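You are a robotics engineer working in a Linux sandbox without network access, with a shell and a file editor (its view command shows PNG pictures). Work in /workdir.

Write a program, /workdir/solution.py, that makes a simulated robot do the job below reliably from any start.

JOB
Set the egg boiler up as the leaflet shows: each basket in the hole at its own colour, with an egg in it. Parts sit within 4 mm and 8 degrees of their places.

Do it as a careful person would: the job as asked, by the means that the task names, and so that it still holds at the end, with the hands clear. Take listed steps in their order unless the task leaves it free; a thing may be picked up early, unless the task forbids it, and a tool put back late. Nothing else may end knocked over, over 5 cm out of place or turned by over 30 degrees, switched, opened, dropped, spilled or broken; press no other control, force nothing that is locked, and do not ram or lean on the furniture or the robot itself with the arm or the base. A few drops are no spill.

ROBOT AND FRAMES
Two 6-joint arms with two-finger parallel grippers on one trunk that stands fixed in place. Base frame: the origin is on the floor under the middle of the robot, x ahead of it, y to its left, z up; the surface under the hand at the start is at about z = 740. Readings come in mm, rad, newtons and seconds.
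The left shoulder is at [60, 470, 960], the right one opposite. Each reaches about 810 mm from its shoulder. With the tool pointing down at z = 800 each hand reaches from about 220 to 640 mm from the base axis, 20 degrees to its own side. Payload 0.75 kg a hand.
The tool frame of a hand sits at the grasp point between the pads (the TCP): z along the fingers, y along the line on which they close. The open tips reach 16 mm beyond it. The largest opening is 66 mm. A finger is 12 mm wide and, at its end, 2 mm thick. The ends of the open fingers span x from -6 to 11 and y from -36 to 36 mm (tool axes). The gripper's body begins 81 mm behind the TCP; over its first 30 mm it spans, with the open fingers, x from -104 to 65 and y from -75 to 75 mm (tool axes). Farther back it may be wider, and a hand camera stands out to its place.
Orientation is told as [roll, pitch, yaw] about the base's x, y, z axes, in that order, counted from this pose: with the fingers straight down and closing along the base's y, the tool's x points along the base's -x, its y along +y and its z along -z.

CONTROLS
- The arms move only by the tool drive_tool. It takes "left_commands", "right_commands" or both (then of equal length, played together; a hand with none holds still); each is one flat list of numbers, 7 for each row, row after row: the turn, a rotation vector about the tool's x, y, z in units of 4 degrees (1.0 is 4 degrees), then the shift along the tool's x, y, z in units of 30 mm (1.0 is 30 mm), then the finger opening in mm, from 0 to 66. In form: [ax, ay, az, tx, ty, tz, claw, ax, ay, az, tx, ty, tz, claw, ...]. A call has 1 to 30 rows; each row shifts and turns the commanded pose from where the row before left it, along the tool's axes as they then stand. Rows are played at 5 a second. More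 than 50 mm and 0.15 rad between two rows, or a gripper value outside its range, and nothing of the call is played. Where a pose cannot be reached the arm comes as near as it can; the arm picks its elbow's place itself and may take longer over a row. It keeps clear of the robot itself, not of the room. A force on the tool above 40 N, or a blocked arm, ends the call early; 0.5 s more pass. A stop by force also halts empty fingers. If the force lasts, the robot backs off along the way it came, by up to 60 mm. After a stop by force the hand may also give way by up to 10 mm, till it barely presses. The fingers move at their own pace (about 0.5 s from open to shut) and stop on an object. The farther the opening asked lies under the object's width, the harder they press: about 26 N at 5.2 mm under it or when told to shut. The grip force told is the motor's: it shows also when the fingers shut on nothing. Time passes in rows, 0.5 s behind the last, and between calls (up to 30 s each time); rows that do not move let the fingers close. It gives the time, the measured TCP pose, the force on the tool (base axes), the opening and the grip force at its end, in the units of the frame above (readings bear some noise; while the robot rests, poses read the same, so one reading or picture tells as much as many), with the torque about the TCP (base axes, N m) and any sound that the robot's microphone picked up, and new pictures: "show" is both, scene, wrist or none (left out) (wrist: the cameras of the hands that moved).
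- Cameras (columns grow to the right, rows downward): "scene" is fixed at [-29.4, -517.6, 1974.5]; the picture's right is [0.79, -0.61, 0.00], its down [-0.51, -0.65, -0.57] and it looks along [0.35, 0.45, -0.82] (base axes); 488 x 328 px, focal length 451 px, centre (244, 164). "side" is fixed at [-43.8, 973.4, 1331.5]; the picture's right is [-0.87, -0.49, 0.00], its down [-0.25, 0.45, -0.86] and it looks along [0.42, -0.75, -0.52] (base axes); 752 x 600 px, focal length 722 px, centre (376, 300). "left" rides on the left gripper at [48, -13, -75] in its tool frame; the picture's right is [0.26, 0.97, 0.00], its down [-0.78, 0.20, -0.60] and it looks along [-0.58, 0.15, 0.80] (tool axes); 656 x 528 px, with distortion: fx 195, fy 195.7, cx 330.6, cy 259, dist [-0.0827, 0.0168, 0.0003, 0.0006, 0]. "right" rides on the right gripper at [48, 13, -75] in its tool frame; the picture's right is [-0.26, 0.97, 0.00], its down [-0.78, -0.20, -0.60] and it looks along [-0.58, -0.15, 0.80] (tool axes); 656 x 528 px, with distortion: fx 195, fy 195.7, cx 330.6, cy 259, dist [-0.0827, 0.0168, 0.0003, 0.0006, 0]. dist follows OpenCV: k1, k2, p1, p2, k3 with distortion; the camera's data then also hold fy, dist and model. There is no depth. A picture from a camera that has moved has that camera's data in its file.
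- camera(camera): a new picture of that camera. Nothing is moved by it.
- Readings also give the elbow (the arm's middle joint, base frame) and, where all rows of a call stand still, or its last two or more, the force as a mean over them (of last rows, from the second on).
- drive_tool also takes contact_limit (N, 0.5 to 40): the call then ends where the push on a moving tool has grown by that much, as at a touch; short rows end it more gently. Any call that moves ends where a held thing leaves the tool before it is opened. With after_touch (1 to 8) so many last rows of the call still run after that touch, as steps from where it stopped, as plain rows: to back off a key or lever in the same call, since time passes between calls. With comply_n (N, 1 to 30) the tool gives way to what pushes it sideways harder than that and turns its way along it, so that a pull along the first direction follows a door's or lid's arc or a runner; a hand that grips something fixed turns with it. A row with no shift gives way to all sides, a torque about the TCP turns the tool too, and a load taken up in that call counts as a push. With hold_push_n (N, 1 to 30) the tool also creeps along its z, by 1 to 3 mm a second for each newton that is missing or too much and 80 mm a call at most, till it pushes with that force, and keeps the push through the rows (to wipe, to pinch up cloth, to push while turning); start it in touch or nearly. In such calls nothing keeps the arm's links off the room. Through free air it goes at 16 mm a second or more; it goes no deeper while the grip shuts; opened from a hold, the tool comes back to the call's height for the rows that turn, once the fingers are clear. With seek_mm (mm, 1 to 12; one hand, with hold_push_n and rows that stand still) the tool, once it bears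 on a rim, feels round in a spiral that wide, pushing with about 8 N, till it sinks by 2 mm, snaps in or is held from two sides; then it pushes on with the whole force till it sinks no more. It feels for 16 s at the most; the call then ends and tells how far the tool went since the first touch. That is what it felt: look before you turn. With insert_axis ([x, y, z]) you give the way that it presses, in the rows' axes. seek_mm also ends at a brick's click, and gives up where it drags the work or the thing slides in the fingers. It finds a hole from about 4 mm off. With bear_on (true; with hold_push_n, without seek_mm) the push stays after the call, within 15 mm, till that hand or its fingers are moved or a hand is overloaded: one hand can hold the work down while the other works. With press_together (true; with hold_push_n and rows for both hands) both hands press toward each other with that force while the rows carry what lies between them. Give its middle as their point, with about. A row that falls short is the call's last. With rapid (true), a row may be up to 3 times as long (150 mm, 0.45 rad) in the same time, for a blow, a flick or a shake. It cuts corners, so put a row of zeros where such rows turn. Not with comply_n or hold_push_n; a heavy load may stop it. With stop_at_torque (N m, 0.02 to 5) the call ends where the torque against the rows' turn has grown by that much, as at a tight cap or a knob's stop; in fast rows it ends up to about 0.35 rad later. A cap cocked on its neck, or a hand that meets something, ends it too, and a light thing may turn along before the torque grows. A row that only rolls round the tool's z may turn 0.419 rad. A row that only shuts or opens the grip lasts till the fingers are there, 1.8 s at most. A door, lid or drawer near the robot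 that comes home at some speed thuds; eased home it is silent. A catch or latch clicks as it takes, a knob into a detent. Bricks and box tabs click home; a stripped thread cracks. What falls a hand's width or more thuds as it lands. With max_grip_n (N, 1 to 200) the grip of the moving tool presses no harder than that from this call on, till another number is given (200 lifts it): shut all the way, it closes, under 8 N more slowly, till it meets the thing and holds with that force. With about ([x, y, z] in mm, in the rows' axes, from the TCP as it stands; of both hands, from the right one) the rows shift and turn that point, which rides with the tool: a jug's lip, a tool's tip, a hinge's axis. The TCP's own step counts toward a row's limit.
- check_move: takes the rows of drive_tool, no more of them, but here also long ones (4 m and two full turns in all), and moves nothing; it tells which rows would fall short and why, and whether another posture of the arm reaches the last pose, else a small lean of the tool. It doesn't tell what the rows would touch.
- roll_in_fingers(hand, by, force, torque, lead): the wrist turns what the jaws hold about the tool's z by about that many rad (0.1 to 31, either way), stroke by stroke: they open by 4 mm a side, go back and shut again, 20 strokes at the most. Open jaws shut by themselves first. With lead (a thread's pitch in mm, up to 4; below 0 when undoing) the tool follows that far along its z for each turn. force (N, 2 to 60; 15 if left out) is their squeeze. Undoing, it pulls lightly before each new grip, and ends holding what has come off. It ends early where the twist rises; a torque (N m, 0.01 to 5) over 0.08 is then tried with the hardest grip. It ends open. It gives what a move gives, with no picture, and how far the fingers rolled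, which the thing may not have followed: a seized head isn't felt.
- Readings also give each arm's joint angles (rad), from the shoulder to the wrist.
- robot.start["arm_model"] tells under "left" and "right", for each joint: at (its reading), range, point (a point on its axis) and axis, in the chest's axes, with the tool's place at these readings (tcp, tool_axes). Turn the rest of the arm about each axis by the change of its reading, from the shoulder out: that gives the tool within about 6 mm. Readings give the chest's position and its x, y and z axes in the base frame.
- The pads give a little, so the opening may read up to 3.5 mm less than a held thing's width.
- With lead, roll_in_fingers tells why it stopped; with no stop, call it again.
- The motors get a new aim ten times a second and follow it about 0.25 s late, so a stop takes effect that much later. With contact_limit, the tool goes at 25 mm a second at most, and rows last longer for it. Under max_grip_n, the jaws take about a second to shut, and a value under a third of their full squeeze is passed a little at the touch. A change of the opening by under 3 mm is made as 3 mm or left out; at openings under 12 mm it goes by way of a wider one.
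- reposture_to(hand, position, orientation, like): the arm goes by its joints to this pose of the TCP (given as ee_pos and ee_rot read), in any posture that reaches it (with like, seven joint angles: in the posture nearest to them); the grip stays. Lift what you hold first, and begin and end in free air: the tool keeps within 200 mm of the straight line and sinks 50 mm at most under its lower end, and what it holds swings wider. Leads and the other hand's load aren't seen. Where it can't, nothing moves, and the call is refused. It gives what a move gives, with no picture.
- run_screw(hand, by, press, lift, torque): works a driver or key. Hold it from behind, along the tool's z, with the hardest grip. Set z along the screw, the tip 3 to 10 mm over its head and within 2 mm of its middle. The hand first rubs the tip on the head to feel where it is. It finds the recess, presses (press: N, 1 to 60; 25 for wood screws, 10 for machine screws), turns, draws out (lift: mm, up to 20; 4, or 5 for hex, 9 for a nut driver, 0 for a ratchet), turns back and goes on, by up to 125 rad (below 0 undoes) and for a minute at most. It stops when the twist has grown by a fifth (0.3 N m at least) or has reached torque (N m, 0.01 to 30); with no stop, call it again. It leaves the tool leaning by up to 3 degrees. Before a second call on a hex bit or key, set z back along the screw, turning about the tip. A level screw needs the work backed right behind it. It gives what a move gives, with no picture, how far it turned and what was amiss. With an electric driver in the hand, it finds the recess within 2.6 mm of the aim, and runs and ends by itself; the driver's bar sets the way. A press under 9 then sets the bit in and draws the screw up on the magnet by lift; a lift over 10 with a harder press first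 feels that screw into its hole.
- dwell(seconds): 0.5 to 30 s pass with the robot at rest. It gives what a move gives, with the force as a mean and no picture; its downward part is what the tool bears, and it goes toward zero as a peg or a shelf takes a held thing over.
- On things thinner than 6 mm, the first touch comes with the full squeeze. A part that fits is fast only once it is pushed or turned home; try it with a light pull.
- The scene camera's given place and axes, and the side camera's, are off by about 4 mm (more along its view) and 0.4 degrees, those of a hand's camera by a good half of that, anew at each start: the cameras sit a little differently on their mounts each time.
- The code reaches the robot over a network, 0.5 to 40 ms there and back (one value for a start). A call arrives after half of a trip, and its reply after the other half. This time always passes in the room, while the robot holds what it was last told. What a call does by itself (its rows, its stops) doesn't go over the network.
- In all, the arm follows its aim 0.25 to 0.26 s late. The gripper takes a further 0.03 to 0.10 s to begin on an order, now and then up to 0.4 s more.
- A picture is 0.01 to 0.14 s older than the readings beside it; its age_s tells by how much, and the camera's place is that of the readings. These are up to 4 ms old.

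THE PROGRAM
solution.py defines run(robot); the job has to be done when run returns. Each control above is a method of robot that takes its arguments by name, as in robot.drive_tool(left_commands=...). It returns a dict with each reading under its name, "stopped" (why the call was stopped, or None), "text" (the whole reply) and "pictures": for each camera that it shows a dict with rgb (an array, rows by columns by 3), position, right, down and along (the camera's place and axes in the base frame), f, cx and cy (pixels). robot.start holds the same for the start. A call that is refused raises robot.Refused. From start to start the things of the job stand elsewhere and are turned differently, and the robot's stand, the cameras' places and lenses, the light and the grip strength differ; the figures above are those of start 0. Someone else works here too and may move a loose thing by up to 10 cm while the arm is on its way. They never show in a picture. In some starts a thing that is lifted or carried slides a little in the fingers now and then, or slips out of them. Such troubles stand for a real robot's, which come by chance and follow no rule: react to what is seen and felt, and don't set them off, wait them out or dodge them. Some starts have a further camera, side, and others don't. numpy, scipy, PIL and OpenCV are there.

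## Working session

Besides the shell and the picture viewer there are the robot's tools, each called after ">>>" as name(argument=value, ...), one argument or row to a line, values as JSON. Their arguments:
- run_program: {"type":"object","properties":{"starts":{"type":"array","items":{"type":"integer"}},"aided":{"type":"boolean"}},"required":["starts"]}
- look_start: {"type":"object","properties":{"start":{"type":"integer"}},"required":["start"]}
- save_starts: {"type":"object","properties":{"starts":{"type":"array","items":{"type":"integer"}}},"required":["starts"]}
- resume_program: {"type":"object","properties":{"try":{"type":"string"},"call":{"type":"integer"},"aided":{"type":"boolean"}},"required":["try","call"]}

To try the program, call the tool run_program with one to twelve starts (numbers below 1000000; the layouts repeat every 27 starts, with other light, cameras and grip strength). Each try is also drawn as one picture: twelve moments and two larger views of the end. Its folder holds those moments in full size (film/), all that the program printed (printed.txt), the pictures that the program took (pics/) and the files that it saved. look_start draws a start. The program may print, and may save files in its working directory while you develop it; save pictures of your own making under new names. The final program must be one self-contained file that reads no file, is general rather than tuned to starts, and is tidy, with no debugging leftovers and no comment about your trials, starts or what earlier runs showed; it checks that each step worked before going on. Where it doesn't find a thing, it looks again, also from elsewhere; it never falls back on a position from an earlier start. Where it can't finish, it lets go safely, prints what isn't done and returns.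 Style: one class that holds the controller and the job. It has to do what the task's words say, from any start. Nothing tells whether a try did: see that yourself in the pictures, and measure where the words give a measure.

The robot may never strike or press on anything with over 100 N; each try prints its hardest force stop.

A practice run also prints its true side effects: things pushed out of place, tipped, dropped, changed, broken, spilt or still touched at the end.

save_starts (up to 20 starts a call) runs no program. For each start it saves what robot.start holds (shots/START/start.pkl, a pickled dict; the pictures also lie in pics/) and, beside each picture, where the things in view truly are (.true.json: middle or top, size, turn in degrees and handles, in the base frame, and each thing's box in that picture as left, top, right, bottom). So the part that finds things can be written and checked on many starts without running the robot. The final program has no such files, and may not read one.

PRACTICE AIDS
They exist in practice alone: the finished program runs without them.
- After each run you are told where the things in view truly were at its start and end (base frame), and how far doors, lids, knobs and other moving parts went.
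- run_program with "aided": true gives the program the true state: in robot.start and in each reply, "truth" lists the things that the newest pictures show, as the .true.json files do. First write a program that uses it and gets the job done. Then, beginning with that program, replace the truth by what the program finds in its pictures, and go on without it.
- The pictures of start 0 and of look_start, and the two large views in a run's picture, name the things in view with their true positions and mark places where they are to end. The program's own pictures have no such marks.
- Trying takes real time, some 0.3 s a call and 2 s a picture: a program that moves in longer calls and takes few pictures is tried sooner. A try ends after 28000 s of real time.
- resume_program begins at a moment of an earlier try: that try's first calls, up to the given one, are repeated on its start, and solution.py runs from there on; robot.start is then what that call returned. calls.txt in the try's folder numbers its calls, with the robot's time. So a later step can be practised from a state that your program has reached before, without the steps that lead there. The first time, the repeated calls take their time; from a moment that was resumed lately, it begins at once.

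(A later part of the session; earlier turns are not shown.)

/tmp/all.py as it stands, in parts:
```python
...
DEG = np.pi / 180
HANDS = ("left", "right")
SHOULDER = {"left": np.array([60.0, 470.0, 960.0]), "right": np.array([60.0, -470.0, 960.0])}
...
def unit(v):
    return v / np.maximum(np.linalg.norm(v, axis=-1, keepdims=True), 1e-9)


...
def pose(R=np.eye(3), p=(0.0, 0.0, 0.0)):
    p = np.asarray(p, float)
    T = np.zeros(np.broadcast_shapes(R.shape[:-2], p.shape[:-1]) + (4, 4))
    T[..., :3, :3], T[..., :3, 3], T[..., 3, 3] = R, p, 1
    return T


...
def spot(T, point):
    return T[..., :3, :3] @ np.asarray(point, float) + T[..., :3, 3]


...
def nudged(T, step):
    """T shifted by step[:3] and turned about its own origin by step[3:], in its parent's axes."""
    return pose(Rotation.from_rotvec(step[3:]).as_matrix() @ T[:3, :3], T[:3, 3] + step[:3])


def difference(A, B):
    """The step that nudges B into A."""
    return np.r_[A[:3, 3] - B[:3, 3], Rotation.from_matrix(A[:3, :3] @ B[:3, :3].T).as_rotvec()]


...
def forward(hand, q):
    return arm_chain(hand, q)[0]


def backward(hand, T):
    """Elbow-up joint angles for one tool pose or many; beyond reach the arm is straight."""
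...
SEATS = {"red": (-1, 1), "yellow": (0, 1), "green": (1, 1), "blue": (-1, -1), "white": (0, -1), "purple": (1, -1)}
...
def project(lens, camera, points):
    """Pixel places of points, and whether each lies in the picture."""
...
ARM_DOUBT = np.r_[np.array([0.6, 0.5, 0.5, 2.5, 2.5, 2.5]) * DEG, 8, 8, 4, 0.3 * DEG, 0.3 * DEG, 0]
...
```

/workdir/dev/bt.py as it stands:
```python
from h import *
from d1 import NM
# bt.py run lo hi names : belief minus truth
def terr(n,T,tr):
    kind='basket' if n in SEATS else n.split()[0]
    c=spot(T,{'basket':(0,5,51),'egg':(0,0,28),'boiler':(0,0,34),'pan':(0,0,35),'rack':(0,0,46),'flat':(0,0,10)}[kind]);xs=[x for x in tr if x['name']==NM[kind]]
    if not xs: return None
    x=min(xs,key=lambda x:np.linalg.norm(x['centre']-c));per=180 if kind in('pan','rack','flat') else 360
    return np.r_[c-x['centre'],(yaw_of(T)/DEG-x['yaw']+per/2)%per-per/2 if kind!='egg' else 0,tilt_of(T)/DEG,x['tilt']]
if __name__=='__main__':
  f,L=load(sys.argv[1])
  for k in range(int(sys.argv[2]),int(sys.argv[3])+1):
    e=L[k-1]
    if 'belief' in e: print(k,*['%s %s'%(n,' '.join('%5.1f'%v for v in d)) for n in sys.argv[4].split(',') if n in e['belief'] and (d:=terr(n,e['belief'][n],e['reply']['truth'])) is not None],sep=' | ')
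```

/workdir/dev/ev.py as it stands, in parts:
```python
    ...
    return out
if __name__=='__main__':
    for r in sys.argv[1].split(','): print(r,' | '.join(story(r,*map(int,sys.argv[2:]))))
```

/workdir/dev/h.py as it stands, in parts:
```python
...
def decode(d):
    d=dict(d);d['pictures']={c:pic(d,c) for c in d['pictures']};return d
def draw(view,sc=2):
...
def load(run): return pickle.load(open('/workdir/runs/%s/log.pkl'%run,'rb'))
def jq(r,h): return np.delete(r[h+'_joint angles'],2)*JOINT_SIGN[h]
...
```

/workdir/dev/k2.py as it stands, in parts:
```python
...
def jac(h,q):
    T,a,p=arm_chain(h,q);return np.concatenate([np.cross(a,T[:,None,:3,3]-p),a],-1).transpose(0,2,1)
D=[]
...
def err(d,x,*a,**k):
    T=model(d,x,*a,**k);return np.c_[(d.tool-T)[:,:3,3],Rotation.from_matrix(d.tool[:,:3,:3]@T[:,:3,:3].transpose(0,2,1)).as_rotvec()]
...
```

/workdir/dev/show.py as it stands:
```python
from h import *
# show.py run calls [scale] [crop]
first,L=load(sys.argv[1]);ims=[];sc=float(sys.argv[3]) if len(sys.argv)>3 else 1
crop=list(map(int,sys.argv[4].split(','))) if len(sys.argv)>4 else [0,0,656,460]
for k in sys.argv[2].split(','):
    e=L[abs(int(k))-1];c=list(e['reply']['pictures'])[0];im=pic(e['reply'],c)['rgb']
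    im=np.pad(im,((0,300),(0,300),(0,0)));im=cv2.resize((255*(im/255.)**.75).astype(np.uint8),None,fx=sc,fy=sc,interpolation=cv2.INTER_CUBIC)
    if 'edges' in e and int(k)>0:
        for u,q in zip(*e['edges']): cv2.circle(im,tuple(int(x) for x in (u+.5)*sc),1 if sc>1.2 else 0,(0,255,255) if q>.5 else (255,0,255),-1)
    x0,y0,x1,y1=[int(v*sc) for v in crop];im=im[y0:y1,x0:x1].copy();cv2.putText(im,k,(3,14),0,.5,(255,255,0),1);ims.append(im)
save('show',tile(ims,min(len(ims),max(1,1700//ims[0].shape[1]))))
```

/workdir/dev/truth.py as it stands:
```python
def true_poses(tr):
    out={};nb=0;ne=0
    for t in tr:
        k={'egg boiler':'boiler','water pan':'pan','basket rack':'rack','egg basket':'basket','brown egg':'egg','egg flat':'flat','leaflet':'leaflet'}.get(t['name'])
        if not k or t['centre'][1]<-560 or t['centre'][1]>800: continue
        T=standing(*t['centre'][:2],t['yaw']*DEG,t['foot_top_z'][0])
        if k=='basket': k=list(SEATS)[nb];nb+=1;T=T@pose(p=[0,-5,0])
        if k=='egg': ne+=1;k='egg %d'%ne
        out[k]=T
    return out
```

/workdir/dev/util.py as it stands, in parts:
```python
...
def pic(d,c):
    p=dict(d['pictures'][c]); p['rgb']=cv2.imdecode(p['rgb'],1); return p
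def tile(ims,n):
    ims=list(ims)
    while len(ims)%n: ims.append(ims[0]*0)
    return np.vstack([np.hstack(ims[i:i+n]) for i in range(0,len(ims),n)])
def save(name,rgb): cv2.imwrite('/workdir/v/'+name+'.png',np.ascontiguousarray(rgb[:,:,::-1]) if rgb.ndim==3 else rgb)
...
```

```bash
cd /workdir && grep -v -E "\] (guess)" runs/009_start14/notes.txt | awk -F'[][ ]' '($2>=108 && $2<=134) || ($2>=497 && $2<530)' | cut -c1-170; cd dev; python3 show.py 009_start14 110,115,117,119,129,134,504,506,508 2.8 230,100,430,290
```

```text
[108 179] look left boil:65/0.77 pan:33/0.70 rack:46/0.63 red:68/0.77 yell:39/0.69 purp:28/0.60 egg2:26/0.73 egg6:3/0.85 flat:68/0.72
[108 179] bottom 0.22 -0.17 [0.3 0.2 0.2] [0.9, -1.1, 2.1]
[109 180] width 10.90 33.10 [0.  0.4 0.2 0.1 0.4 0.6]
[110 180] look left red:52/0.76 yell:38/0.69 purp:35/0.63 egg2:43/0.74 egg4:12/0.80 egg6:26/0.72 flat:76/0.70 whit:7/0.55
[111 182] hop l z745 err [-1.6  2.3 -2.7] [0.5 0.4 0. ] trim [0.2 0.3 0.3]
[112 183] hop l z751 err [ 0.8 -0.1  0.5] [-0.  -0.1 -0.1] trim [ 1.1 -0.9  3.4]
[113 184] hop l z763 err [-0.3 -0.7 -0.1] [-0.1  0.1  0.1] trim [ 0.6 -0.8  2.7]
[114 185] hop l z787 err [ 0.   0.5 -0.6] [ 0. -0.  0.] trim [ 0.6 -0.3  2.4]
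[115 185] look left red:52/0.77 yell:74/0.76 purp:48/0.77 egg1:9/0.81 egg2:33/0.75 egg4:32/0.79 egg6:22/0.74 flat:141/0.70 whit:19/0.72
[115 185] in hand [-0.2  0.6  2.1  0.3 -0.4 -2. ]
[115 185] place 0.15 rack [ 63. -34.   0.]
[117 190] look left boil:111/0.71 pan:66/0.71 rack:226/0.52 red:57/0.71 gree:57/0.76 whit:72/0.66
[118 192] hop l z811 err [ 1.4 -0.6  0.8] [-0.2 -0.5 -0.3] trim [ 0.1 -0.2 -1.4]
[119 192] refit red 0.68 0.81 [-1.5  3.   6.  -1.3 -0.9 -3.1]
[119 192] look left boil:71/0.77 pan:58/0.79 rack:218/0.56 red:59/0.80 gree:57/0.74 whit:60/0.74
[120 194] hop l z789 err [0.4 1.3 0.5] [0.2 0.3 0.3] trim [-0.4  0.  -2.1]
[121 194] look left boil:70/0.79 pan:54/0.79 rack:211/0.56 red:58/0.78 gree:60/0.73 whit:24/0.65
[122 196] hop l z783 err [-0.2  0.4  0.1] [ 0.2 -0.1 -0.1] trim [-1.2 -1.  -2.3]
[123 197] hop l z777 err [-1.  -0.  -0.5] [-0.   0.2 -0.1] trim [-0.8 -0.8 -2.3]
[124 198] hop l z771 err [ 0.  -0.6 -0.4] [-0.2 -0.2 -0.1] trim [-0.1 -0.7 -1.7]
[125 199] hop l z764 err [ 0.5 -1.2 -0.5] [-0.2  0.  -0. ] trim [ 0.2 -0.4 -1.4]
[126 200] hop l z762 err [ 0.4 -0.6  0.5] [-0.1 -0.1 -0. ] trim [-0.4  0.4 -0.9]
[127 200] look left boil:57/0.81 pan:42/0.79 rack:188/0.60 red:51/0.81 gree:53/0.74 whit:5/0.60
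[127 200] bottom -1.62 0.54 [-0.4  0.4 -0.9] [-0.7, -0.2, 2.7]
[129 201] look left boil:60/0.82 pan:49/0.80 rack:190/0.64 red:60/0.78 gree:53/0.76
[130 203] hop l z868 err [ 0.6  0.8 -2.2] [0.  0.1 0.2] trim [-0.5 -0.2  1.1]
[131 204] hop l z874 err [-0.9  1.4 -0.9] [ 0.4 -0.   0. ] trim [-1.1 -1.   3.1]
[132 205] hop l z886 err [-0.4 -0.2  0.9] [-0.   0.1  0. ] trim [-0.2 -2.2  3.9]
[133 206] hop l z910 err [ 0.2 -0.7 -0.6] [-0.1  0.1 -0.1] trim [ 0.2 -1.8  2.7]
[134 206] look left boil:82/0.78 pan:64/0.77 rack:233/0.54 red:59/0.80 gree:62/0.75 whit:50/0.72
[134 206] released red [521.8 369.3 760.2] 0.72
[134 206] route red rack left 0.32 12 [4.4 0.8 8.7]
[497 603] refit egg 3 0.50 0.62 [ 7.5 -4.   0.1  0.   0.  -0.3]
[497 603] look left boil:224/0.67 pan:10/0.56 blue:4/0.86 purp:75/0.74 egg3:7/0.65 flat:22/0.85
[497 603] bottom 0.39 -0.80 [-0.8 -1.4  0.8] [1.1, -1.4, 1.5]
[498 605] width 10.90 32.90 [-0.5  0.1  0.4 -0.3  0.6 -0.7]
[499 605] found egg 3 [ 499.4 -209.5  767.3] 67.22 99.33 17.38 0.60
[499 605] look left boil:205/0.67 pan:13/0.63 blue:10/0.85 purp:68/0.74 egg3:18/0.62 flat:45/0.82 whit:4/0.66
[500 606] hop l z744 err [-1.6  1.7 -4.4] [ 0.4  0.4 -0. ] trim [-1.  -1.3  0.3]
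[501 608] hop l z750 err [-0.7  0.4 -1.3] [ 0.1  0.2 -0. ] trim [-0.2 -2.   4.4]
[502 609] hop l z762 err [ 0.2 -1.4  1.2] [-0.3 -0.1  0. ] trim [ 0.2 -2.   5.3]
[503 610] hop l z786 err [-0.3  1.9 -1.2] [ 0.3  0.  -0.1] trim [ 0.  -1.1  3.7]
[504 610] refit rack 0.45 0.64 [ 1.2 -0.3  0.3 -0.6  7.5  2.4]
[504 610] refit blue 0.18 0.84 [ 1.8  0.3 -3.9 -2.2 -7.7 -4.4]
[504 610] refit egg 3 0.43 0.56 [ 8.7  2.1  3.6 -5.5  4.2 11.7]
[504 610] look left boil:199/0.66 pan:35/0.59 rack:16/0.55 blue:22/0.81 purp:66/0.76 egg2:10/0.85 egg3:35/0.56 flat:66/0.77 whit:7/0.66
[504 610] in hand [-0.7  0.1  2.6  0.3  0.4  1. ]
[504 610] place 0.19 rack [-63.  34.   0.]
[506 616] refit rack 0.43 0.77 [ 0.8  1.  -2.5  2.  -6.  -1.5]
[506 616] look left boil:82/0.75 pan:45/0.63 rack:105/0.76 yell:51/0.76 gree:22/0.76 purp:72/0.79 whit:7/0.84
[506 616] SETBACK the place has changed
[506 616] route red rack left 0.31 12 [4.7 2.2 3.1]
[508 620] refit green 0.23 0.64 [-3.4 -2.1  0.   0.  -0.  -1.3]
[508 620] look left boil:105/0.62 pan:60/0.65 rack:217/0.68 red:48/0.75 yell:57/0.73 gree:8/0.64 blue:29/0.83 purp:74/0.20 whit:43/0.52
[509 622] hop l z866 err [ 0.4  1.2 -3.7] [0.2 0.1 0.3] trim [-0.7 -0.  -0.2]
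[510 622] look left boil:69/0.65 pan:52/0.69 rack:216/0.67 red:53/0.78 yell:61/0.74 blue:32/0.82 purp:74/0.16 whit:45/0.58
[511 624] hop l z840 err [ 1.2 -0.6  3.2] [-0.1 -0.3 -0.4] trim [-1.2 -0.6  3. ]
[512 624] look left boil:49/0.71 pan:44/0.74 rack:216/0.68 red:49/0.81 yell:63/0.75 blue:37/0.83 purp:74/0.14 whit:46/0.64
[513 626] hop l z819 err [-0.6 -0.5 -0.3] [-0.3  0.   0.2] trim [-1.6 -0.3 -0.1]
[514 626] look left boil:38/0.75 pan:39/0.78 rack:191/0.68 red:49/0.80 yell:66/0.72 blue:43/0.82 purp:74/0.14 whit:46/0.58
[515 628] hop l z795 err [0.6 0.9 0.9] [-0.   0.1 -0.2] trim [-0.9 -0.   0.2]
[516 628] look left boil:62/0.81 pan:32/0.78 rack:174/0.68 red:47/0.79 yell:67/0.76 blue:53/0.80 purp:72/0.20 whit:42/0.68
[517 629] hop l z790 err [0.1 0.7 0.5] [ 0.1 -0.1 -0. ] trim [-1.7 -1.  -0.8]
[518 630] hop l z784 err [ 0.  -1.3 -0.1] [-0.1 -0.1  0.2] trim [-1.5 -1.5 -1.2]
[519 631] hop l z778 err [-0.6  0.6 -1.1] [ 0.1  0.2 -0.1] trim [-1.3 -0.3 -1. ]
[520 633] hop l z771 err [ 0.5 -1.   0.7] [-0.  -0.2 -0. ] trim [-1.  -0.6  0.1]
[521 633] hop l z771 err [ 0.  -0.3 -0.5] [-0.1  0.1 -0.1] trim [-1.2  0.3 -0.6]
[522 633] look left boil:53/0.82 pan:27/0.80 rack:157/0.64 red:33/0.80 yell:63/0.69 blue:57/0.74 purp:51/0.24 whit:28/0.66
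[522 633] bottom -0.34 -0.49 [-1.2  0.3 -0.6] [-0.5, 0.1, 2.0]
[523 635] width 10.90 32.90 [-0.2  0.2 -0.3  0.3  0.1 -0.5]
[524 635] look left boil:55/0.83 pan:25/0.82 rack:161/0.63 red:35/0.84 yell:61/0.68 blue:58/0.76 purp:41/0.20 whit:28/0.66
[525 637] hop l z767 err [-0.8 -0.2 -0.7] [ 0.   0.1 -0. ] trim [-1.2  0.5 -0.1]
[526 638] hop l z767 err [-0.3 -0.3 -0.2] [ 0.1  0.2 -0. ] trim [-0.6  0.8  0.6]
[528 639] look left boil:51/0.82 pan:27/0.82 rack:152/0.66 red:36/0.82 yell:69/0.71 blue:61/0.77 purp:52/0.19 whit:28/0.66
[529 640] hop l z860 err [-0.9  1.2 -2.6] [ 0.3  0.1 -0.1] trim [-2.   1.4  0.3]
```

View /workdir/v/show.png

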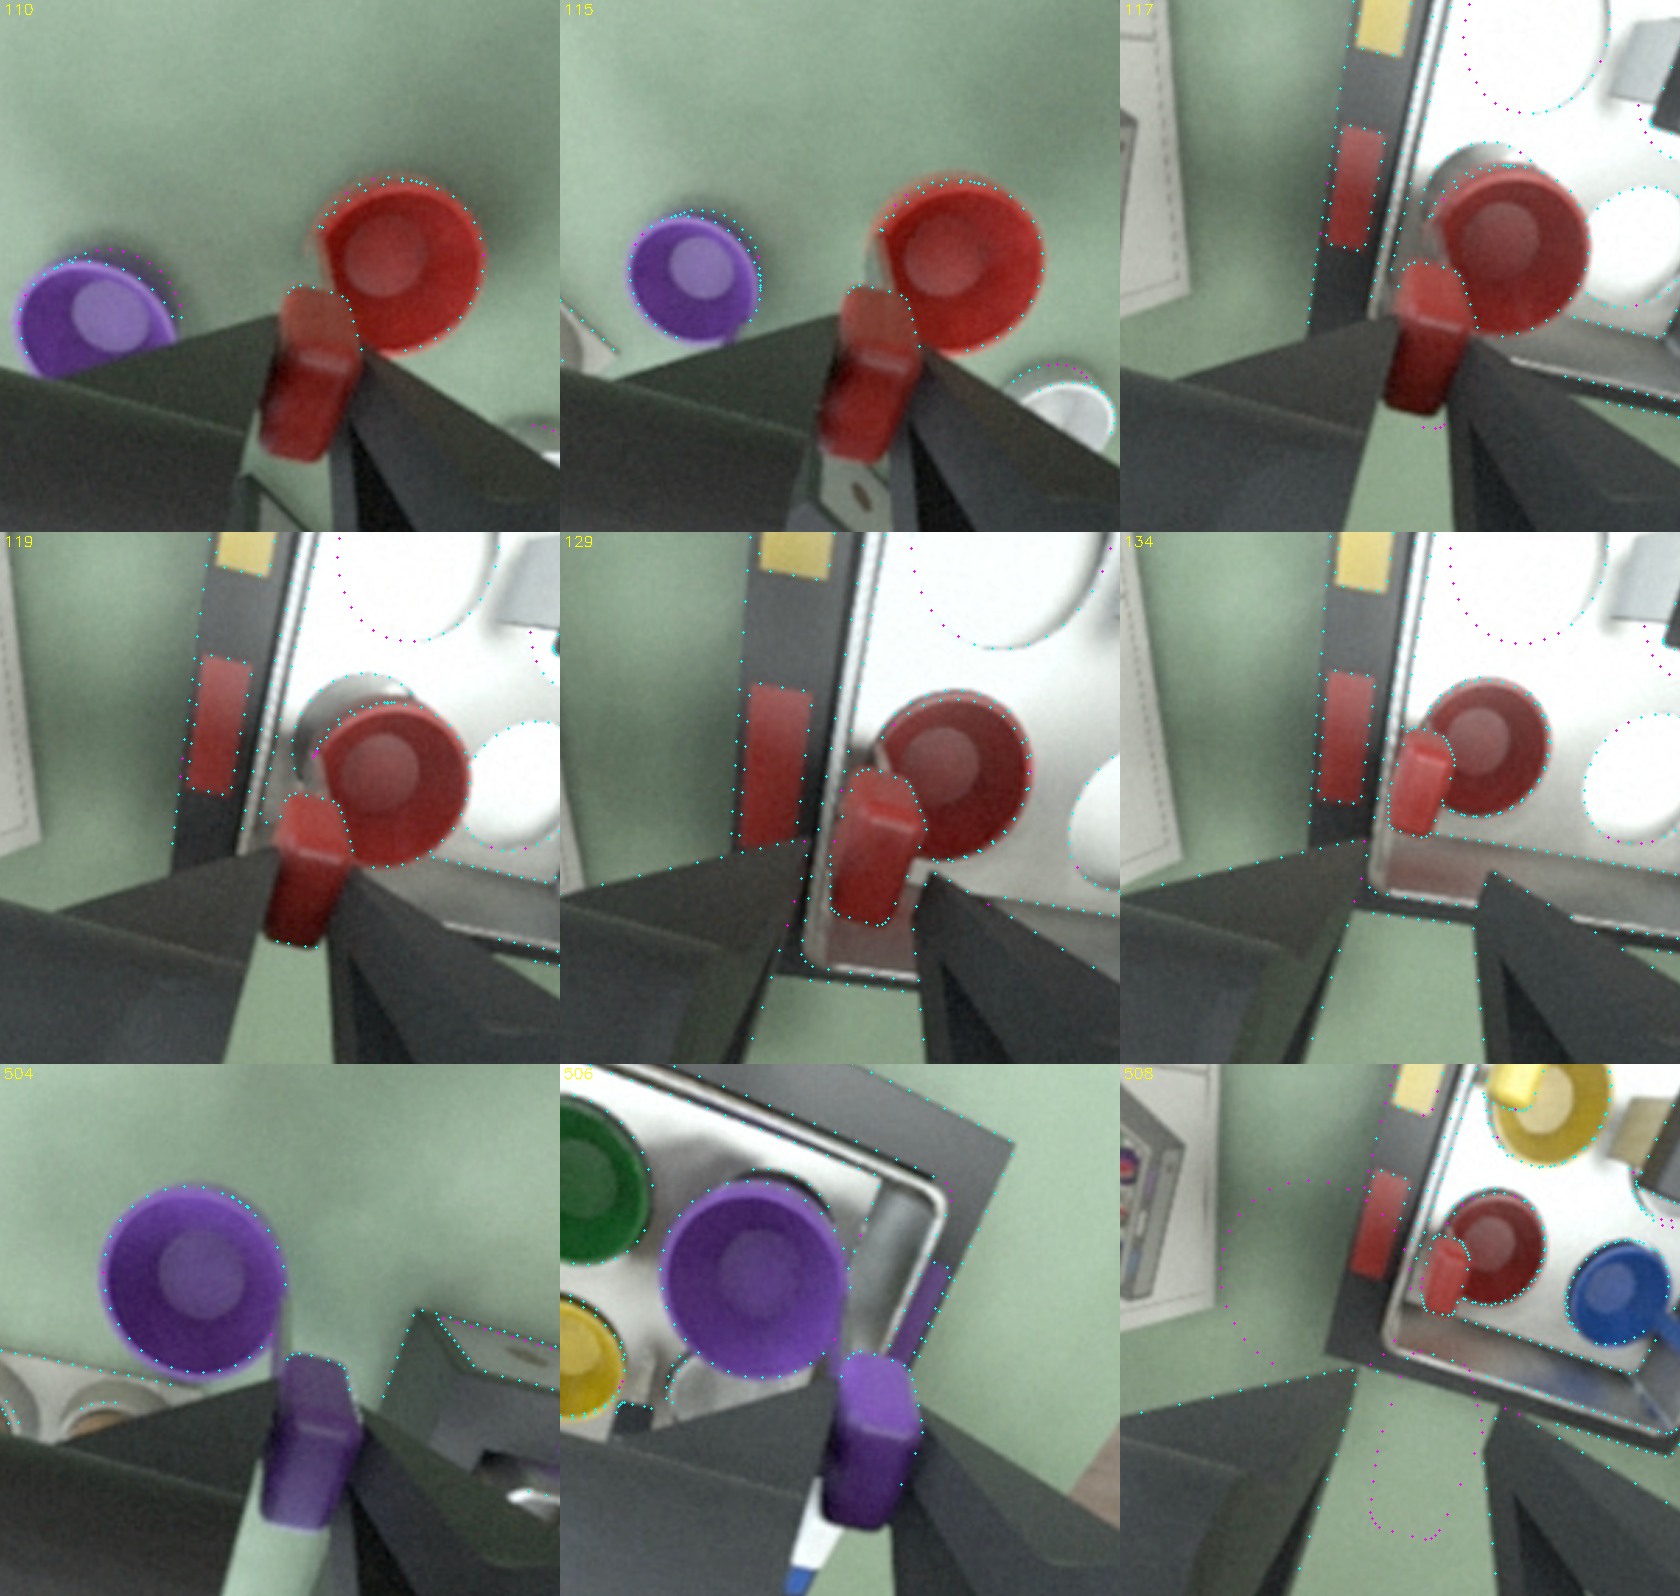

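```bash
cd /workdir/dev && export OMP_NUM_THREADS=1 OPENBLAS_NUM_THREADS=1 && cat > k3.py <<'E'
from k2 import *
import k2
def model(d,x,kappa=0,lim=.18,order=np.inf,sep=0,it=1,rot=1,sh=1):
    q=d.q+x[:6];T=forward(d.h,q)
    keep=forward(d.h,d.q+x[:6]*[1,1,1,1-kappa,1-kappa,1-kappa]+sep*x[18:24])
    want=pose(Rotation.from_rotvec(x[9:12]*rot).as_matrix()@T[:,:3,:3],keep[:,:3,3]+sh*x[6:9]+np.cross(x[9:12]*rot,keep[:,:3,3]-SHOULDER[d.h]))
    if it==0: dq=backward(d.h,want)-q
    else:
        e=np.c_[(want-T)[:,:3,3],Rotation.from_matrix(want[:,:3,:3]@T[:,:3,:3].transpose(0,2,1)).as_rotvec()]
        dq=np.linalg.solve(jac(d.h,q),e[...,None])[...,0]
    dq*=np.minimum(1,lim/(np.linalg.norm(dq,order,axis=1)+1e-9))[:,None]
    return forward(d.h,q+dq)@nudged(np.eye(4),x[12:18])
k2.model=model
PR=np.r_[PR,ARM_DOUBT[:6]]
U=np.r_[[DEG]*6,1,1,1,[DEG]*3,1,1,1,[DEG]*9]
def fit(d,*a,**k):
    return least_squares(lambda x:np.r_[(d.W@err(d,x,*a,**k)[...,None]).ravel(),x/PR],np.r_[d.base[:6],np.zeros(18)],loss='soft_l1',x_scale=PR)
for k in [{},dict(it=0),dict(kappa=1),dict(kappa=1,it=0),dict(kappa=1,it=0,lim=.16),dict(kappa=1,lim=.16),dict(kappa=.5,it=0),dict(kappa=1,sep=1),dict(kappa=1,sep=1,it=0),dict(kappa=1,sep=1,it=0,rot=0),dict(kappa=1,sep=1,it=0,sh=0)]:
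    F=[fit(d,**k) for d in D];print(k,np.array([f.cost for f in F]))
    if k==dict(kappa=1,sep=1,it=0):
        for f in F: print('   ',f.x/U)
E
python3 k3.py
```

```text
{} [129.89 412.05 176.49 103.09 219.75]
{'it': 0} [172.22 407.28 175.34 120.62 221.42]
{'kappa': 1} [357.08 700.54 290.27 378.33 422.55]
{'kappa': 1, 'it': 0} [308.39 700.89 284.78 345.26 425.53]
{'kappa': 1, 'it': 0, 'lim': 0.16} [325.06 700.89 284.78 350.76 425.53]
{'kappa': 1, 'lim': 0.16} [368.68 700.54 290.27 373.13 422.55]
{'kappa': 0.5, 'it': 0} [181.17 501.73 211.7  183.7  266.85]
{'kappa': 1, 'sep': 1} [107.04 396.33 175.55 100.19 202.53]
{'kappa': 1, 'sep': 1, 'it': 0} [130.03 397.23 174.61 115.14 203.17]
    [  2.     0.88  -1.76   5.28  -3.05  -3.33 -13.6   -5.59  -0.61   0.27   0.24  -3.21  -0.59   0.25   0.22   0.17   0.05  -0.01  -0.11  -0.67   0.98   5.02  -2.67   0.  ]
    [-0.82 -0.54 -0.28  3.9   2.28  0.55  6.41 -3.84  1.53  0.33  0.63 -0.09 -0.25 -0.03  0.1  -0.02 -0.02  0.   -0.28  0.17  0.34  3.94  1.53  0.  ]
    [ 0.2  -0.12  0.03 -0.89 -0.73 -1.72 -1.98  0.7  -0.01  0.21  0.06  0.04 -0.12 -0.04  0.53  0.1  -0.08 -0.01  0.02 -0.07  0.08 -0.98 -0.77  0.  ]
    [  0.46  -0.12  -0.08  -2.3   -3.74  -0.43 -13.96   3.66  -1.15  -0.16   0.01  -0.11   0.04  -0.07   0.44   0.02  -0.06  -0.     0.04   0.25  -0.31  -2.25  -3.35   0.  ]
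    [-0.37  0.07  0.15  2.09  0.01 -0.44  1.67 -0.77  0.29  0.14 -0.11 -0.08 -0.29  0.21 -0.4  -0.06 -0.15 -0.   -0.25 -0.01  0.06  1.88  0.14  0.  ]
{'kappa': 1, 'sep': 1, 'it': 0, 'rot': 0} [212.21 462.95 181.73 118.08 223.92]
{'kappa': 1, 'sep': 1, 'it': 0, 'sh': 0} [506.75 639.03 194.86 343.45 228.74]
```

```bash
cd /workdir/dev && export OMP_NUM_THREADS=1 OPENBLAS_NUM_THREADS=1 && python3 - <<'E'
from k2 import *
np.set_printoptions(precision=2,floatmode='fixed',sign=' ')
d=D[1]
s=fit(d,'base');print(s.cost,s.x/np.r_[[DEG]*6,1,1,1,[DEG]*3,1,1,1,[DEG]*3])
E=err(d,s.x,'base');print(E.std(0)/[1,1,1,DEG,DEG,DEG],np.abs(E).max(0)/[1,1,1,DEG,DEG,DEG])
f,L=load('009_start14')
for k in (22,59,101,156,235,312,490):
    e=[e for e in L[k-1:] if 'before' in e][0]['before'];print(k,e['arms']['left']['error']/np.r_[[DEG]*6,1,1,1,[DEG]*3],e['cameras']['left']['pose'][:3,3])
E
python3 bt.py 009_start14 1 130 boiler,rack,purple | awk 'NR%3==0'
```

```text
407.12480832819904 [-1.02 -0.37 -0.09  3.90  1.87  0.30  6.79 -4.04  0.88  0.34  0.67 -0.14 -0.23 -0.03 -0.15 -0.03 -0.03  0.00]
[ 0.63  0.49  0.98  0.18  0.32  0.18] [ 1.97  1.58  6.51  0.65  1.20  0.57]
22 [-0.74 -0.69  0.16  3.64  1.70  0.65 13.56 -7.92  0.66  0.33  0.54 -0.00] [ 46.52 -15.33 -74.69]
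59 [-0.89 -0.52 -0.10  3.85  1.83  0.57 13.43 -7.70 -1.30  0.18  0.39 -0.00] [ 46.34 -15.47 -74.52]
101 [-0.92 -0.49 -0.11  4.01  1.72  0.32 12.91 -7.40 -1.47  0.18  0.34 -0.00] [ 46.35 -15.24 -74.41]
156 [-0.98 -0.40 -0.15  4.09  1.81  0.31 12.92 -8.29 -1.00  0.24  0.37 -0.00] [ 46.45 -15.26 -74.50]
235 [-0.98 -0.29 -0.20  3.97  1.86 -0.04 11.67 -7.89 -0.53  0.32  0.31 -0.00] [ 46.45 -15.19 -74.38]
312 [-1.06 -0.41 -0.17  4.02  1.89  0.03 11.85 -8.06 -0.36  0.30  0.37 -0.00] [ 46.49 -15.13 -74.37]
490 [-1.00 -0.38 -0.11  3.94  2.05 -0.01 13.75 -9.42  0.83  0.34  0.45 -0.00] [ 46.53 -15.07 -74.38]
8 | boiler   6.6  -6.3   0.4  -0.0   0.0   0.0 | rack   4.9  -3.9   0.1   0.2   0.4   0.0 | purple   6.8  -6.6   0.1  -1.5   0.4   0.0
15 | boiler   6.4  -2.2   0.5   0.0   0.1   0.0 | rack   5.4  -1.8  -0.1   0.3   0.3   0.0 | purple   6.9  -2.9  -0.3  -0.8   0.3   0.0
22 | boiler   8.1  -2.0   0.5   0.1   0.0   0.0 | rack   7.1  -1.9  -0.3   0.3   0.2   0.0 | purple   8.9  -2.8  -0.6  -0.7   0.3   0.0
32 | boiler   8.0  -2.0   0.5   0.1   0.0   0.0 | rack   7.0  -1.7  -0.3   0.4   0.2   0.0 | purple   8.9  -2.8  -0.6  -0.7   0.3   0.0
41 | boiler   8.2  -1.9   0.5   0.2   0.0   0.0 | rack   7.0  -1.9  -0.4   0.4   0.2   0.0 | purple   8.9  -2.7  -0.6  -0.7   0.3   0.0
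55 | boiler   8.7  -2.5   0.4   0.2   0.1   0.0 | rack   7.5  -2.5  -0.4   0.4   0.2   0.0 | purple   9.3  -3.3  -0.6  -0.7   0.3   0.0
64 | boiler   8.8  -2.5   0.5   0.0   0.1   0.0 | rack   7.2  -2.7  -0.4   0.2   0.2   0.0 | purple   9.3  -3.2  -0.6  -0.7   0.3   0.0
76 | boiler   8.8  -2.5   0.5   0.0   0.1   0.0 | rack   7.7  -3.1   0.0  -0.0   0.4   0.0 | purple   9.3  -3.2  -0.6  -0.7   0.3   0.0
82 | boiler   9.0  -2.2   0.3   0.2   0.0   0.0 | rack   8.8  -2.3   1.3  -0.4   0.6   0.0 | purple   9.3  -3.2  -0.7  -0.7   0.3   0.0
94 | boiler   8.9  -2.3   0.2   0.2   0.1   0.0 | rack   8.3  -2.4   1.4  -0.2   0.1   0.0 | purple   9.4  -3.2  -0.7  -0.7   0.3   0.0
103 | boiler   9.1  -2.4   0.1   0.2   0.1   0.0 | rack   8.9  -2.7   0.8  -0.1   0.1   0.0 | purple   9.4  -2.3  -0.7  -0.9   0.3   0.0
115 | boiler   9.1  -2.3   0.1   0.2   0.1   0.0 | rack   8.9  -2.7   0.7  -0.1   0.1   0.0 | purple   9.1  -3.2  -0.9  -0.8   0.4   0.0
121 | boiler   8.9  -2.5   0.1   0.3   0.1   0.0 | rack   8.6  -2.0   0.7  -0.0   0.1   0.0 | purple   9.3  -3.1  -0.9  -0.8   0.4   0.0
```

```bash
cd /workdir/dev && export OMP_NUM_THREADS=1 OPENBLAS_NUM_THREADS=1 && cat > zoom.py <<'E'
from h import *
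def lens_of(p,hand=True): return Record(fx=p["f"], fy=p.get("fy", p["f"]), cx=p["cx"], cy=p["cy"],dist=p.get("dist", np.zeros(5)), width=656,height=450)
def crop(e,point,half,size=400,dots=True,txt=''):
    c=list(e['reply']['pictures'])[0];p=pic(e['reply'],c);u=project(lens_of(p),e['eye'],point)[0];sc=size/2/half
    M=np.array([[sc,0,size/2-sc*u[0]],[0,sc,size/2-sc*u[1]]]);im=cv2.warpAffine((255*(p['rgb']/255.)**.8).astype(np.uint8),M,(size,size),flags=cv2.INTER_CUBIC)
    if dots:
        for v,q in zip(*e['edges']): cv2.circle(im,tuple(int(round(x)) for x in M@np.r_[v,1]),1,(0,255,255) if q>.5 else (255,0,255),-1)
    cv2.putText(im,txt,(3,14),0,.5,(255,255,0),1);return im
if __name__=='__main__':
  ims=[]
  for run in ('009_start14','009_start30','009_start45'):
    f,L=load(run);c=[]
    for k,e in enumerate(L[:220]):
        if 'belief' not in e or e['args']['camera'] not in HANDS: continue
        for n in SEATS:
            if n in e['belief'] and e['belief'][n][2,3]<745:
                p=spot(e['belief'][n],(0,0,10));d=e['eye'][:3,3]-p;u,ins=project(lens_of(e['reply']['pictures'][e['args']['camera']]),e['eye'],p)
                near=(np.linalg.norm(e['edges'][0]-u,axis=1)<30).sum()
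                if ins and near>40: c.append((np.linalg.norm(d)*(1+3*unit(d)[2]),k,n,p))
    used=set()
    for s,k,n,p in sorted(c,key=lambda x:x[0]):
        if n in used or len(used)>3: continue
        used.add(n);ims.append(crop(L[k],p,45,txt='%d'%(k+1)))
  save('show',tile(ims,4))
E
python3 zoom.py
```

```text
(no output)
```

View /workdir/v/show.png

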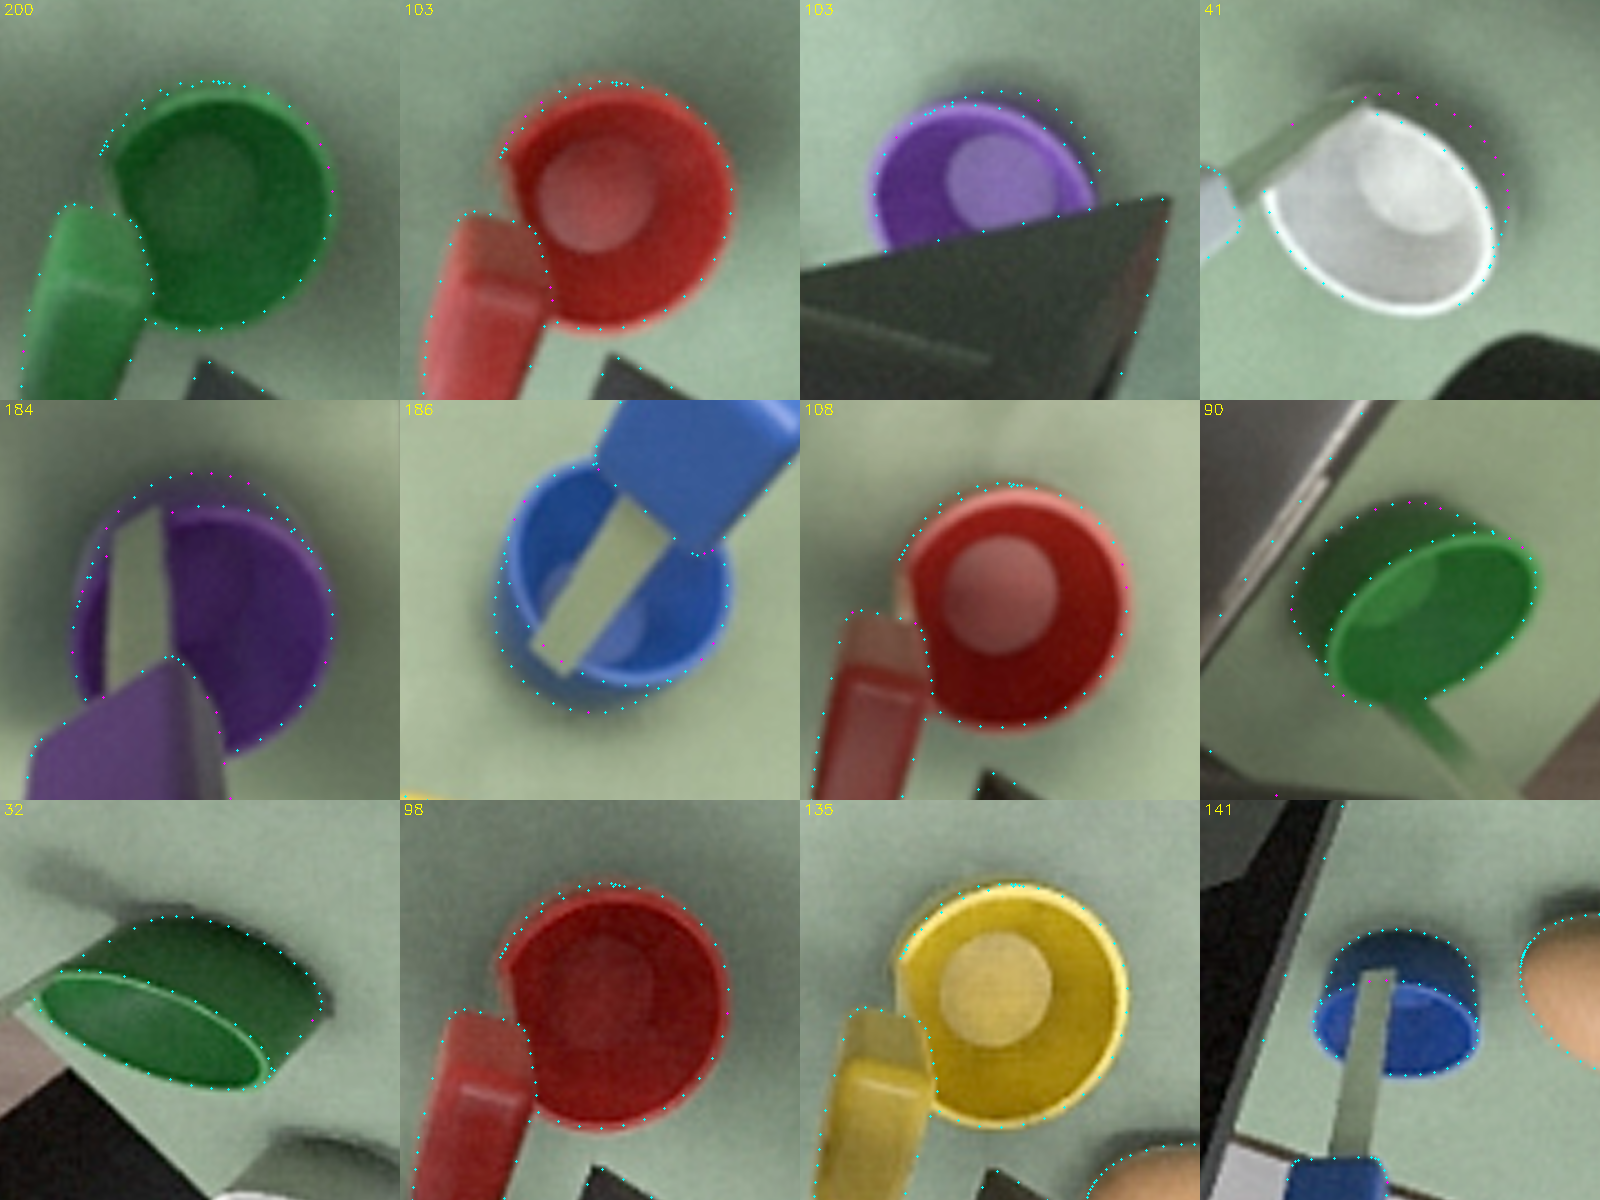

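```bash
cd /workdir && grep -v -E "\] (guess)" runs/009_start21/notes.txt | awk -F'[][ ]' '($2>=518 && $2<=540) || ($2>=560 && $2<590)' | cut -c1-140 | grep -v "look" 
```

```text
[518 730] refit red 0.51 0.68 [-1.3 -4.7 -3.7 -3.6  1.6 -0.2]
[519 732] hop l z858 err [0.1 0.3 1.5] [ 0.2 -0.1 -0.2] trim [-1.8  0.3 -0.9]
[521 734] hop l z837 err [-0.5  1.7 -2.8] [0.1 0.4 0.2] trim [-1.6  0.  -2. ]
[522 734] refit red 0.40 0.67 [-4.6 -2.2  0.   0.  -0.1  4.5]
[523 736] hop l z811 err [ 1.5 -2.9  1.1] [-0.1 -0.3 -0.3] trim [-1.  -1.3  0.6]
[525 738] hop l z788 err [0.9 0.4 0.8] [-0.  -0.1  0.2] trim [-1.9  1.2 -0.5]
[527 739] hop l z783 err [-0.6 -0.6  0.4] [-0.1  0.1 -0. ] trim [-2.6  0.8 -1.3]
[528 740] hop l z777 err [-1.8  2.4 -2.1] [0.6 0.5 0.1] trim [-2.   1.2 -1.6]
[529 742] hop l z769 err [ 1.4 -0.9  1.2] [-0.4 -0.5  0. ] trim [-0.4 -0.8  0.5]
[530 743] hop l z764 err [2.6 0.9 3.8] [-0.  -0.5 -0.1] trim [-1.5 -0.1 -0.6]
[531 744] hop l z762 err [2.4 0.6 5. ] [-0.2 -0.2  0. ] trim [-3.7 -1.1 -4.3]
[532 744] refit red 0.44 0.77 [ 0.8  0.   3.7  0.  -1.6  3.3]
[532 744] bottom -0.74 8.34 [-3.7 -1.1 -4.3] [-6.2, 5.2, 11.1]
[535 747] hop l z796 err [-2.   1.4 -3.7] [0.5 0.7 0.2] trim [-4.8 -1.5  0.4]
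[536 748] hop l z802 err [1.4 0.3 2.6] [ 0.1 -0.4  0.3] trim [-3.  -2.6  4. ]
[537 749] hop l z814 err [ 0.7 -1.4  2. ] [-0.6 -0.4 -0.1] trim [-4.  -2.8  1.3]
[538 751] hop l z898 err [-0.9 -0.9 -3.2] [ 0.7  0.6 -0.2] trim [-3.1 -1.  -0.5]
[539 751] released egg 2 [514.9 124.9 768.6] 3.45
[539 751] route blue rack left 0.31 12 [3.9 1.2 5.6]
[560 776] released blue [448.6 130.1 764.9] 0.42
[563 785] refit egg 5 0.23 0.84 [-9.8  3.1  0.1 -0.   0.  -0.2]
[567 795] found egg 5 [ 521.9 -130.1  743.5] -1.02 0.05 104.52 0.84
[567 795] inspect egg 5 [(1, 63), (1, 62), (178, 39), (175, 44), (175, 45), (175, 45), (1, 60), (0, 62)]
[567 795] route green rack left 2.19 22 [4.6 0.6 0.2]
[571 808] hop l z877 err [-0.5  0.5 -3.2] [ 0.3  0.4 -0.2] trim [-1.   1.5 -0.7]
[573 810] hop l z868 err [ 1.2 -1.3  5.9] [-0.5 -0.4  0.1] trim [-0.5  1.1  2.4]
[574 811] hop l z868 err [-1.   1.  -3.5] [ 0.1  0.  -0.2] trim [-1.6  2.2 -3.5]
[575 812] hop l z858 err [ 0.7  0.9 -0.1] [0.1 0.2 0.2] trim [-0.7  1.2  0. ]
[576 813] hop l z853 err [ 0.  -0.  -0.9] [0.1 0.1 0.1] trim [-1.3  0.4  0.1]
[577 813] bottom -0.80 -0.93 [-1.3  0.4  0.1] [-2.1, 3.1, 0.6]
[578 814] width 20.70 33.10 [-0.6  0.2 -0.6 -0.8 -0.7 -0.3]
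[579 814] refit green 0.49 0.66 [-0.2  0.   3.2 11.5 -1.5  6.9]
[580 818] hop l z765 err [ 2.3 -0.   1.6] [-3.4 -3.1 -3.2] trim [-1.   0.5  0.1]
[581 819] hop l z765 err [ 0.7 -1.5  5.1] [-3.6 -2.9 -3.2] trim [-2.6  0.3 -1.6]
[583 820] refit white 0.47 0.65 [ 0.8  1.7 -0.  -0.   0.  -2.7]
[584 822] hop l z865 err [ -2.    0.7 -10.8] [ 0.4  0.7 -0.4] trim [-2.3  0.6 -5.6]
[585 823] hop l z871 err [ 1.1 -1.5 -0.3] [-0.2 -0.4 -0.5] trim [-0.7  0.4  5.1]
[586 825] hop l z883 err [ 0.1  1.5 -1. ] [-0.2 -0.6 -0.2] trim [-1.6  1.8  4.9]
[587 826] hop l z907 err [-1.1 -2.6  1.1] [-1.4 -0.9 -1.1] trim [-1.6  0.4  5.5]
[588 826] released green [512.2   1.6 764.1] 1.02
[588 826] route green rack left 2.02 12 [ 1.4  0.5 10.7]
```

```bash
cd /workdir/dev && export OMP_NUM_THREADS=1 OPENBLAS_NUM_THREADS=1 && cat > m1.py <<'E'
from h import *
R=[]
for run in sys.argv[1].split(','):
    f,L=load(run);prev={};pg={}
    for k,e in enumerate(L):
        if 'reply' not in e or e['call']=='camera': continue
        for h in HANDS:
            q=jq(e['reply'],h)
            if h+'_commands' in e['args'] and h in prev:
                n=len(e['args'][h+'_commands'])//7;g=e['goal'][h];d=difference(forward(h,g),forward(h,prev[h][0]))
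                if n<=4 and -7.5<d[2]<-3 and e['reply'][h+'_ft_force'][2]<4 and prev[h][2]<-2:
                    R.append(dict(run=run,k=k+1,q=q,want=g-prev[h][0],got=q-prev[h][0],cmd=backward(h,forward(h,np.zeros(6))*0+e['aim'][h])-backward(h,prev[h][1]),E=difference(forward(h,q),forward(h,g)),lag=q-backward(h,e['aim'][h]),last=prev[h][3],n=n))
                prev[h]=(q,e['aim'][h],d[2],q-prev[h][0])
            elif h not in prev and e['aim'][h] is not None: prev[h]=(q,e['aim'][h],0,0*q)
pickle.dump(R,open('/tmp/m1.pkl','wb'))
for run in sys.argv[1].split(','):
  for lo,hi in((0,.7),(.7,1.1),(1.1,3)):
    S=[r for r in R if r['run']==run and lo<r['q'][2]<hi]
    if not S: continue
    E=np.array([r['E'] for r in S]);J=np.array([r['got']-r['want'] for r in S])*1e3
    print(run,lo,len(S),'rms',np.sqrt((E**2).mean(0))/[1,1,1,DEG,DEG,DEG],'joint',np.sqrt((J**2).mean(0)))
np.set_printoptions(precision=1,floatmode='fixed',sign=' ')
for r in [r for r in R if r['run'].endswith('21')][40:70]: print(r['k'],r['n'],'%.2f'%r['q'][2],*[' '.join('%3d'%round(x*1e3) for x in r[k]) for k in('want','cmd','got','lag')],sep=' | ')
E
python3 m1.py 009_start30,009_start14,009_start21,009_start45
```

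```text
009_start30 0 25 rms [0.83 0.6  2.21 0.18 0.23 0.12] joint [1.01 4.05 9.33 3.41 7.11 4.35]
009_start30 0.7 166 rms [0.84 0.88 2.2  0.24 0.25 0.17] joint [0.94 3.42 7.76 3.1  7.36 3.5 ]
009_start30 1.1 160 rms [0.82 0.85 1.07 0.22 0.23 0.19] joint [1.09 2.44 3.46 4.33 4.64 5.32]
009_start14 0.7 9 rms [0.68 0.64 1.83 0.22 0.15 0.26] joint [0.65 2.85 5.45 4.28 5.71 6.79]
009_start14 1.1 130 rms [0.86 0.59 1.2  0.16 0.26 0.14] joint [0.89 2.91 3.68 2.74 4.45 3.49]
009_start21 0 25 rms [0.69 0.98 3.22 0.23 0.2  0.14] joint [ 0.72  6.05 13.9   2.73  9.86  4.78]
009_start21 0.7 102 rms [0.98 0.83 1.98 0.26 0.29 0.16] joint [0.85 4.04 7.4  3.59 7.28 3.58]
009_start21 1.1 135 rms [0.82 0.82 1.36 0.23 0.24 0.17] joint [1.13 3.04 3.5  3.43 4.75 4.29]
009_start45 0 6 rms [0.99 2.51 4.05 0.26 0.31 0.28] joint [ 4.47  3.74 13.97  5.34 11.03  2.17]
009_start45 0.7 10 rms [0.61 0.75 1.31 0.26 0.2  0.1 ] joint [0.04 4.82 7.29 3.1  5.64 1.42]
009_start45 1.1 16 rms [0.46 0.59 1.09 0.17 0.24 0.19] joint [0.49 3.1  4.75 2.71 6.6  4.05]
213 | 2 | 0.67 |   0   2   7   6 -10  -3 |   0   2   7   6 -10  -3 |  -2   0   2   4  -7  -2 |   0  16  -1  -4  11   1
229 | 3 | 1.57 |   0  11   3  -5 -18   6 |   0  11   3  -9 -17   6 |   0  10   2  -2 -18   4 |   0   8  -5  11   1  -9
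230 | 3 | 1.58 |   0  12   3  -3 -11   7 |   0  12   3  -3 -11   7 |   3  12   5  -7  -8  17 |   3   8  -3   7   4   2
231 | 3 | 1.58 |   0  11   3  -2 -15   6 |   0  11   2  -2 -15   6 |   0  14   0   0 -13   6 |   3  10  -6   9   6   1
232 | 3 | 1.58 |   0  12   2  -2 -12   7 |   0  12   2  -2 -12   7 |   0  11   4  -2 -14   5 |   3   9  -4   9   3  -1
248 | 3 | 0.72 |   0   4   8  -7  -6  -3 |   0   4   8 -11  -6  -3 |  -2   8   5  -2  -3  -7 |   4  17  -6   0  11   3
249 | 3 | 0.73 |   0   6   9   6 -12 -10 |   0   6   9  11 -12 -10 |   0   6   9   0 -16  -7 |   4  17  -6 -10   7   6
250 | 3 | 0.73 |   0   6   9  11  -9 -12 |   0   6   8  11  -9 -11 |   0   7   7   9  -5 -11 |   4  18  -7 -12  10   7
251 | 3 | 0.73 |   0   7   8   7 -14 -11 |   0   7   7   7 -14 -11 |   0   8   0   5  -9  -8 |   4  19 -15 -14  15  10
264 | 3 | 1.33 |   0  10   4 -10 -14  15 |   0  10   4  -9 -14  15 |   0  12   0  -4  -6   3 |   1  10  -1  15  10  -9
265 | 3 | 1.33 |   0  11   3 -10 -16  16 |   0  10   3 -10 -16  16 |   0  14   0 -12 -22  21 |   1  13  -5  13   4  -4
266 | 3 | 1.33 |   0  10   3  -2   0   6 |   0  10   3  -2   0   6 |   0   7   7  -5  -2   7 |   1  10   0  10   2  -3
267 | 3 | 1.33 |   0  10   2  -5 -11  11 |   0  10   2  -4 -11  11 |   0  11   0  -2  -4   9 |   1  11  -3  12   8  -5
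284 | 3 | 1.23 |   0   9   4  -3 -14   8 |   0   9   4  -7 -14   8 |   0   8   1   0 -12   6 |  -4   5   0   8   1  -5
285 | 3 | 1.24 |   0  10   4  -3  -8   9 |   0  10   4  -3  -8   8 |   1  14   7  -6  -9   8 |  -3   9   3   5   1  -5
286 | 3 | 1.24 |   0   9   3  -1 -14   7 |   0   9   3  -1 -14   7 |   0   7   2   0  -9   7 |  -3   7   2   6   6  -6
287 | 3 | 1.24 |   0  10   3  -1 -13   7 |   0  10   3  -2 -13   7 |   0   9   2   0 -19   4 |  -3   6   1   7   0  -9
302 | 3 | 0.58 |   0  10   1   0  -3   3 |   0  10   0   0  -3   3 |   0   8   4   0  -6   3 |   4   4  10 -10  -1   2
304 | 3 | 0.59 |   0   4  14   7 -12 -12 |   0   4  13   7 -12 -12 |   0  11   7   7  -8 -10 |   4  12   4 -10   3   4
305 | 3 | 0.59 |   0   4  11   4 -15 -11 |   0   4  11   4 -15 -11 |   0  14   0   3  -9  -9 |   4  21  -7 -11   9   6
306 | 3 | 0.61 |   0   5  10   4 -14 -11 |   0   5  10   4 -13 -11 |   0   3  17   7 -19 -12 |   4  19   0  -8   4   4
307 | 2 | 0.61 |   0   3   5   1  -6  -5 |   0   3   5   1  -6  -5 |   0   0   5   2  -6  -4 |   4  16   0  -8   4   5
324 | 3 | 2.10 |   0  16   4   8 -11 -16 |   0  16   4   8 -11 -16 |   0  12   7   9 -15 -17 |  -3  -3   4  -7  -2   0
325 | 3 | 2.10 |   0  16   3   8 -13 -16 |   0  15   4   8 -13 -16 |   2  18   4   7 -14 -16 |   0  -1   4  -8  -3  -1
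326 | 3 | 2.10 |   0  14   3   6 -16 -14 |   0  14   3   6 -16 -14 |   0  17   1   5 -11 -18 |  -1   2   2  -8   2  -5
327 | 2 | 2.10 |   0  13   2   6 -14 -13 |   0  13   2   6 -14 -13 |   0  13   0   3 -15  -5 |  -1   2   0 -12   1   3
342 | 3 | 0.62 |   0   3  11  -3 -10  -3 |   0   3  10  -8  -9  -2 |   0  -4  40   0 -26 -16 |   1  12  15  -3  -5  -4
343 | 3 | 0.62 |   0   6  12  12 -23 -15 |   0   5  14  17 -24 -15 |   0   9  -7   6  -5  -3 |   1  16  -6 -13  14   8
344 | 3 | 0.63 |   0   5  10   5 -15  -9 |   0   5  10   5 -14  -8 |   0   0  16   7 -18  -7 |   0  11   1 -11  11   9
345 | 3 | 0.64 |   0   5   9   4 -13  -7 |   0   6   9   3 -13  -7 |   0   2  12   5 -14  -9 |   0   7   4  -9   9   7
```

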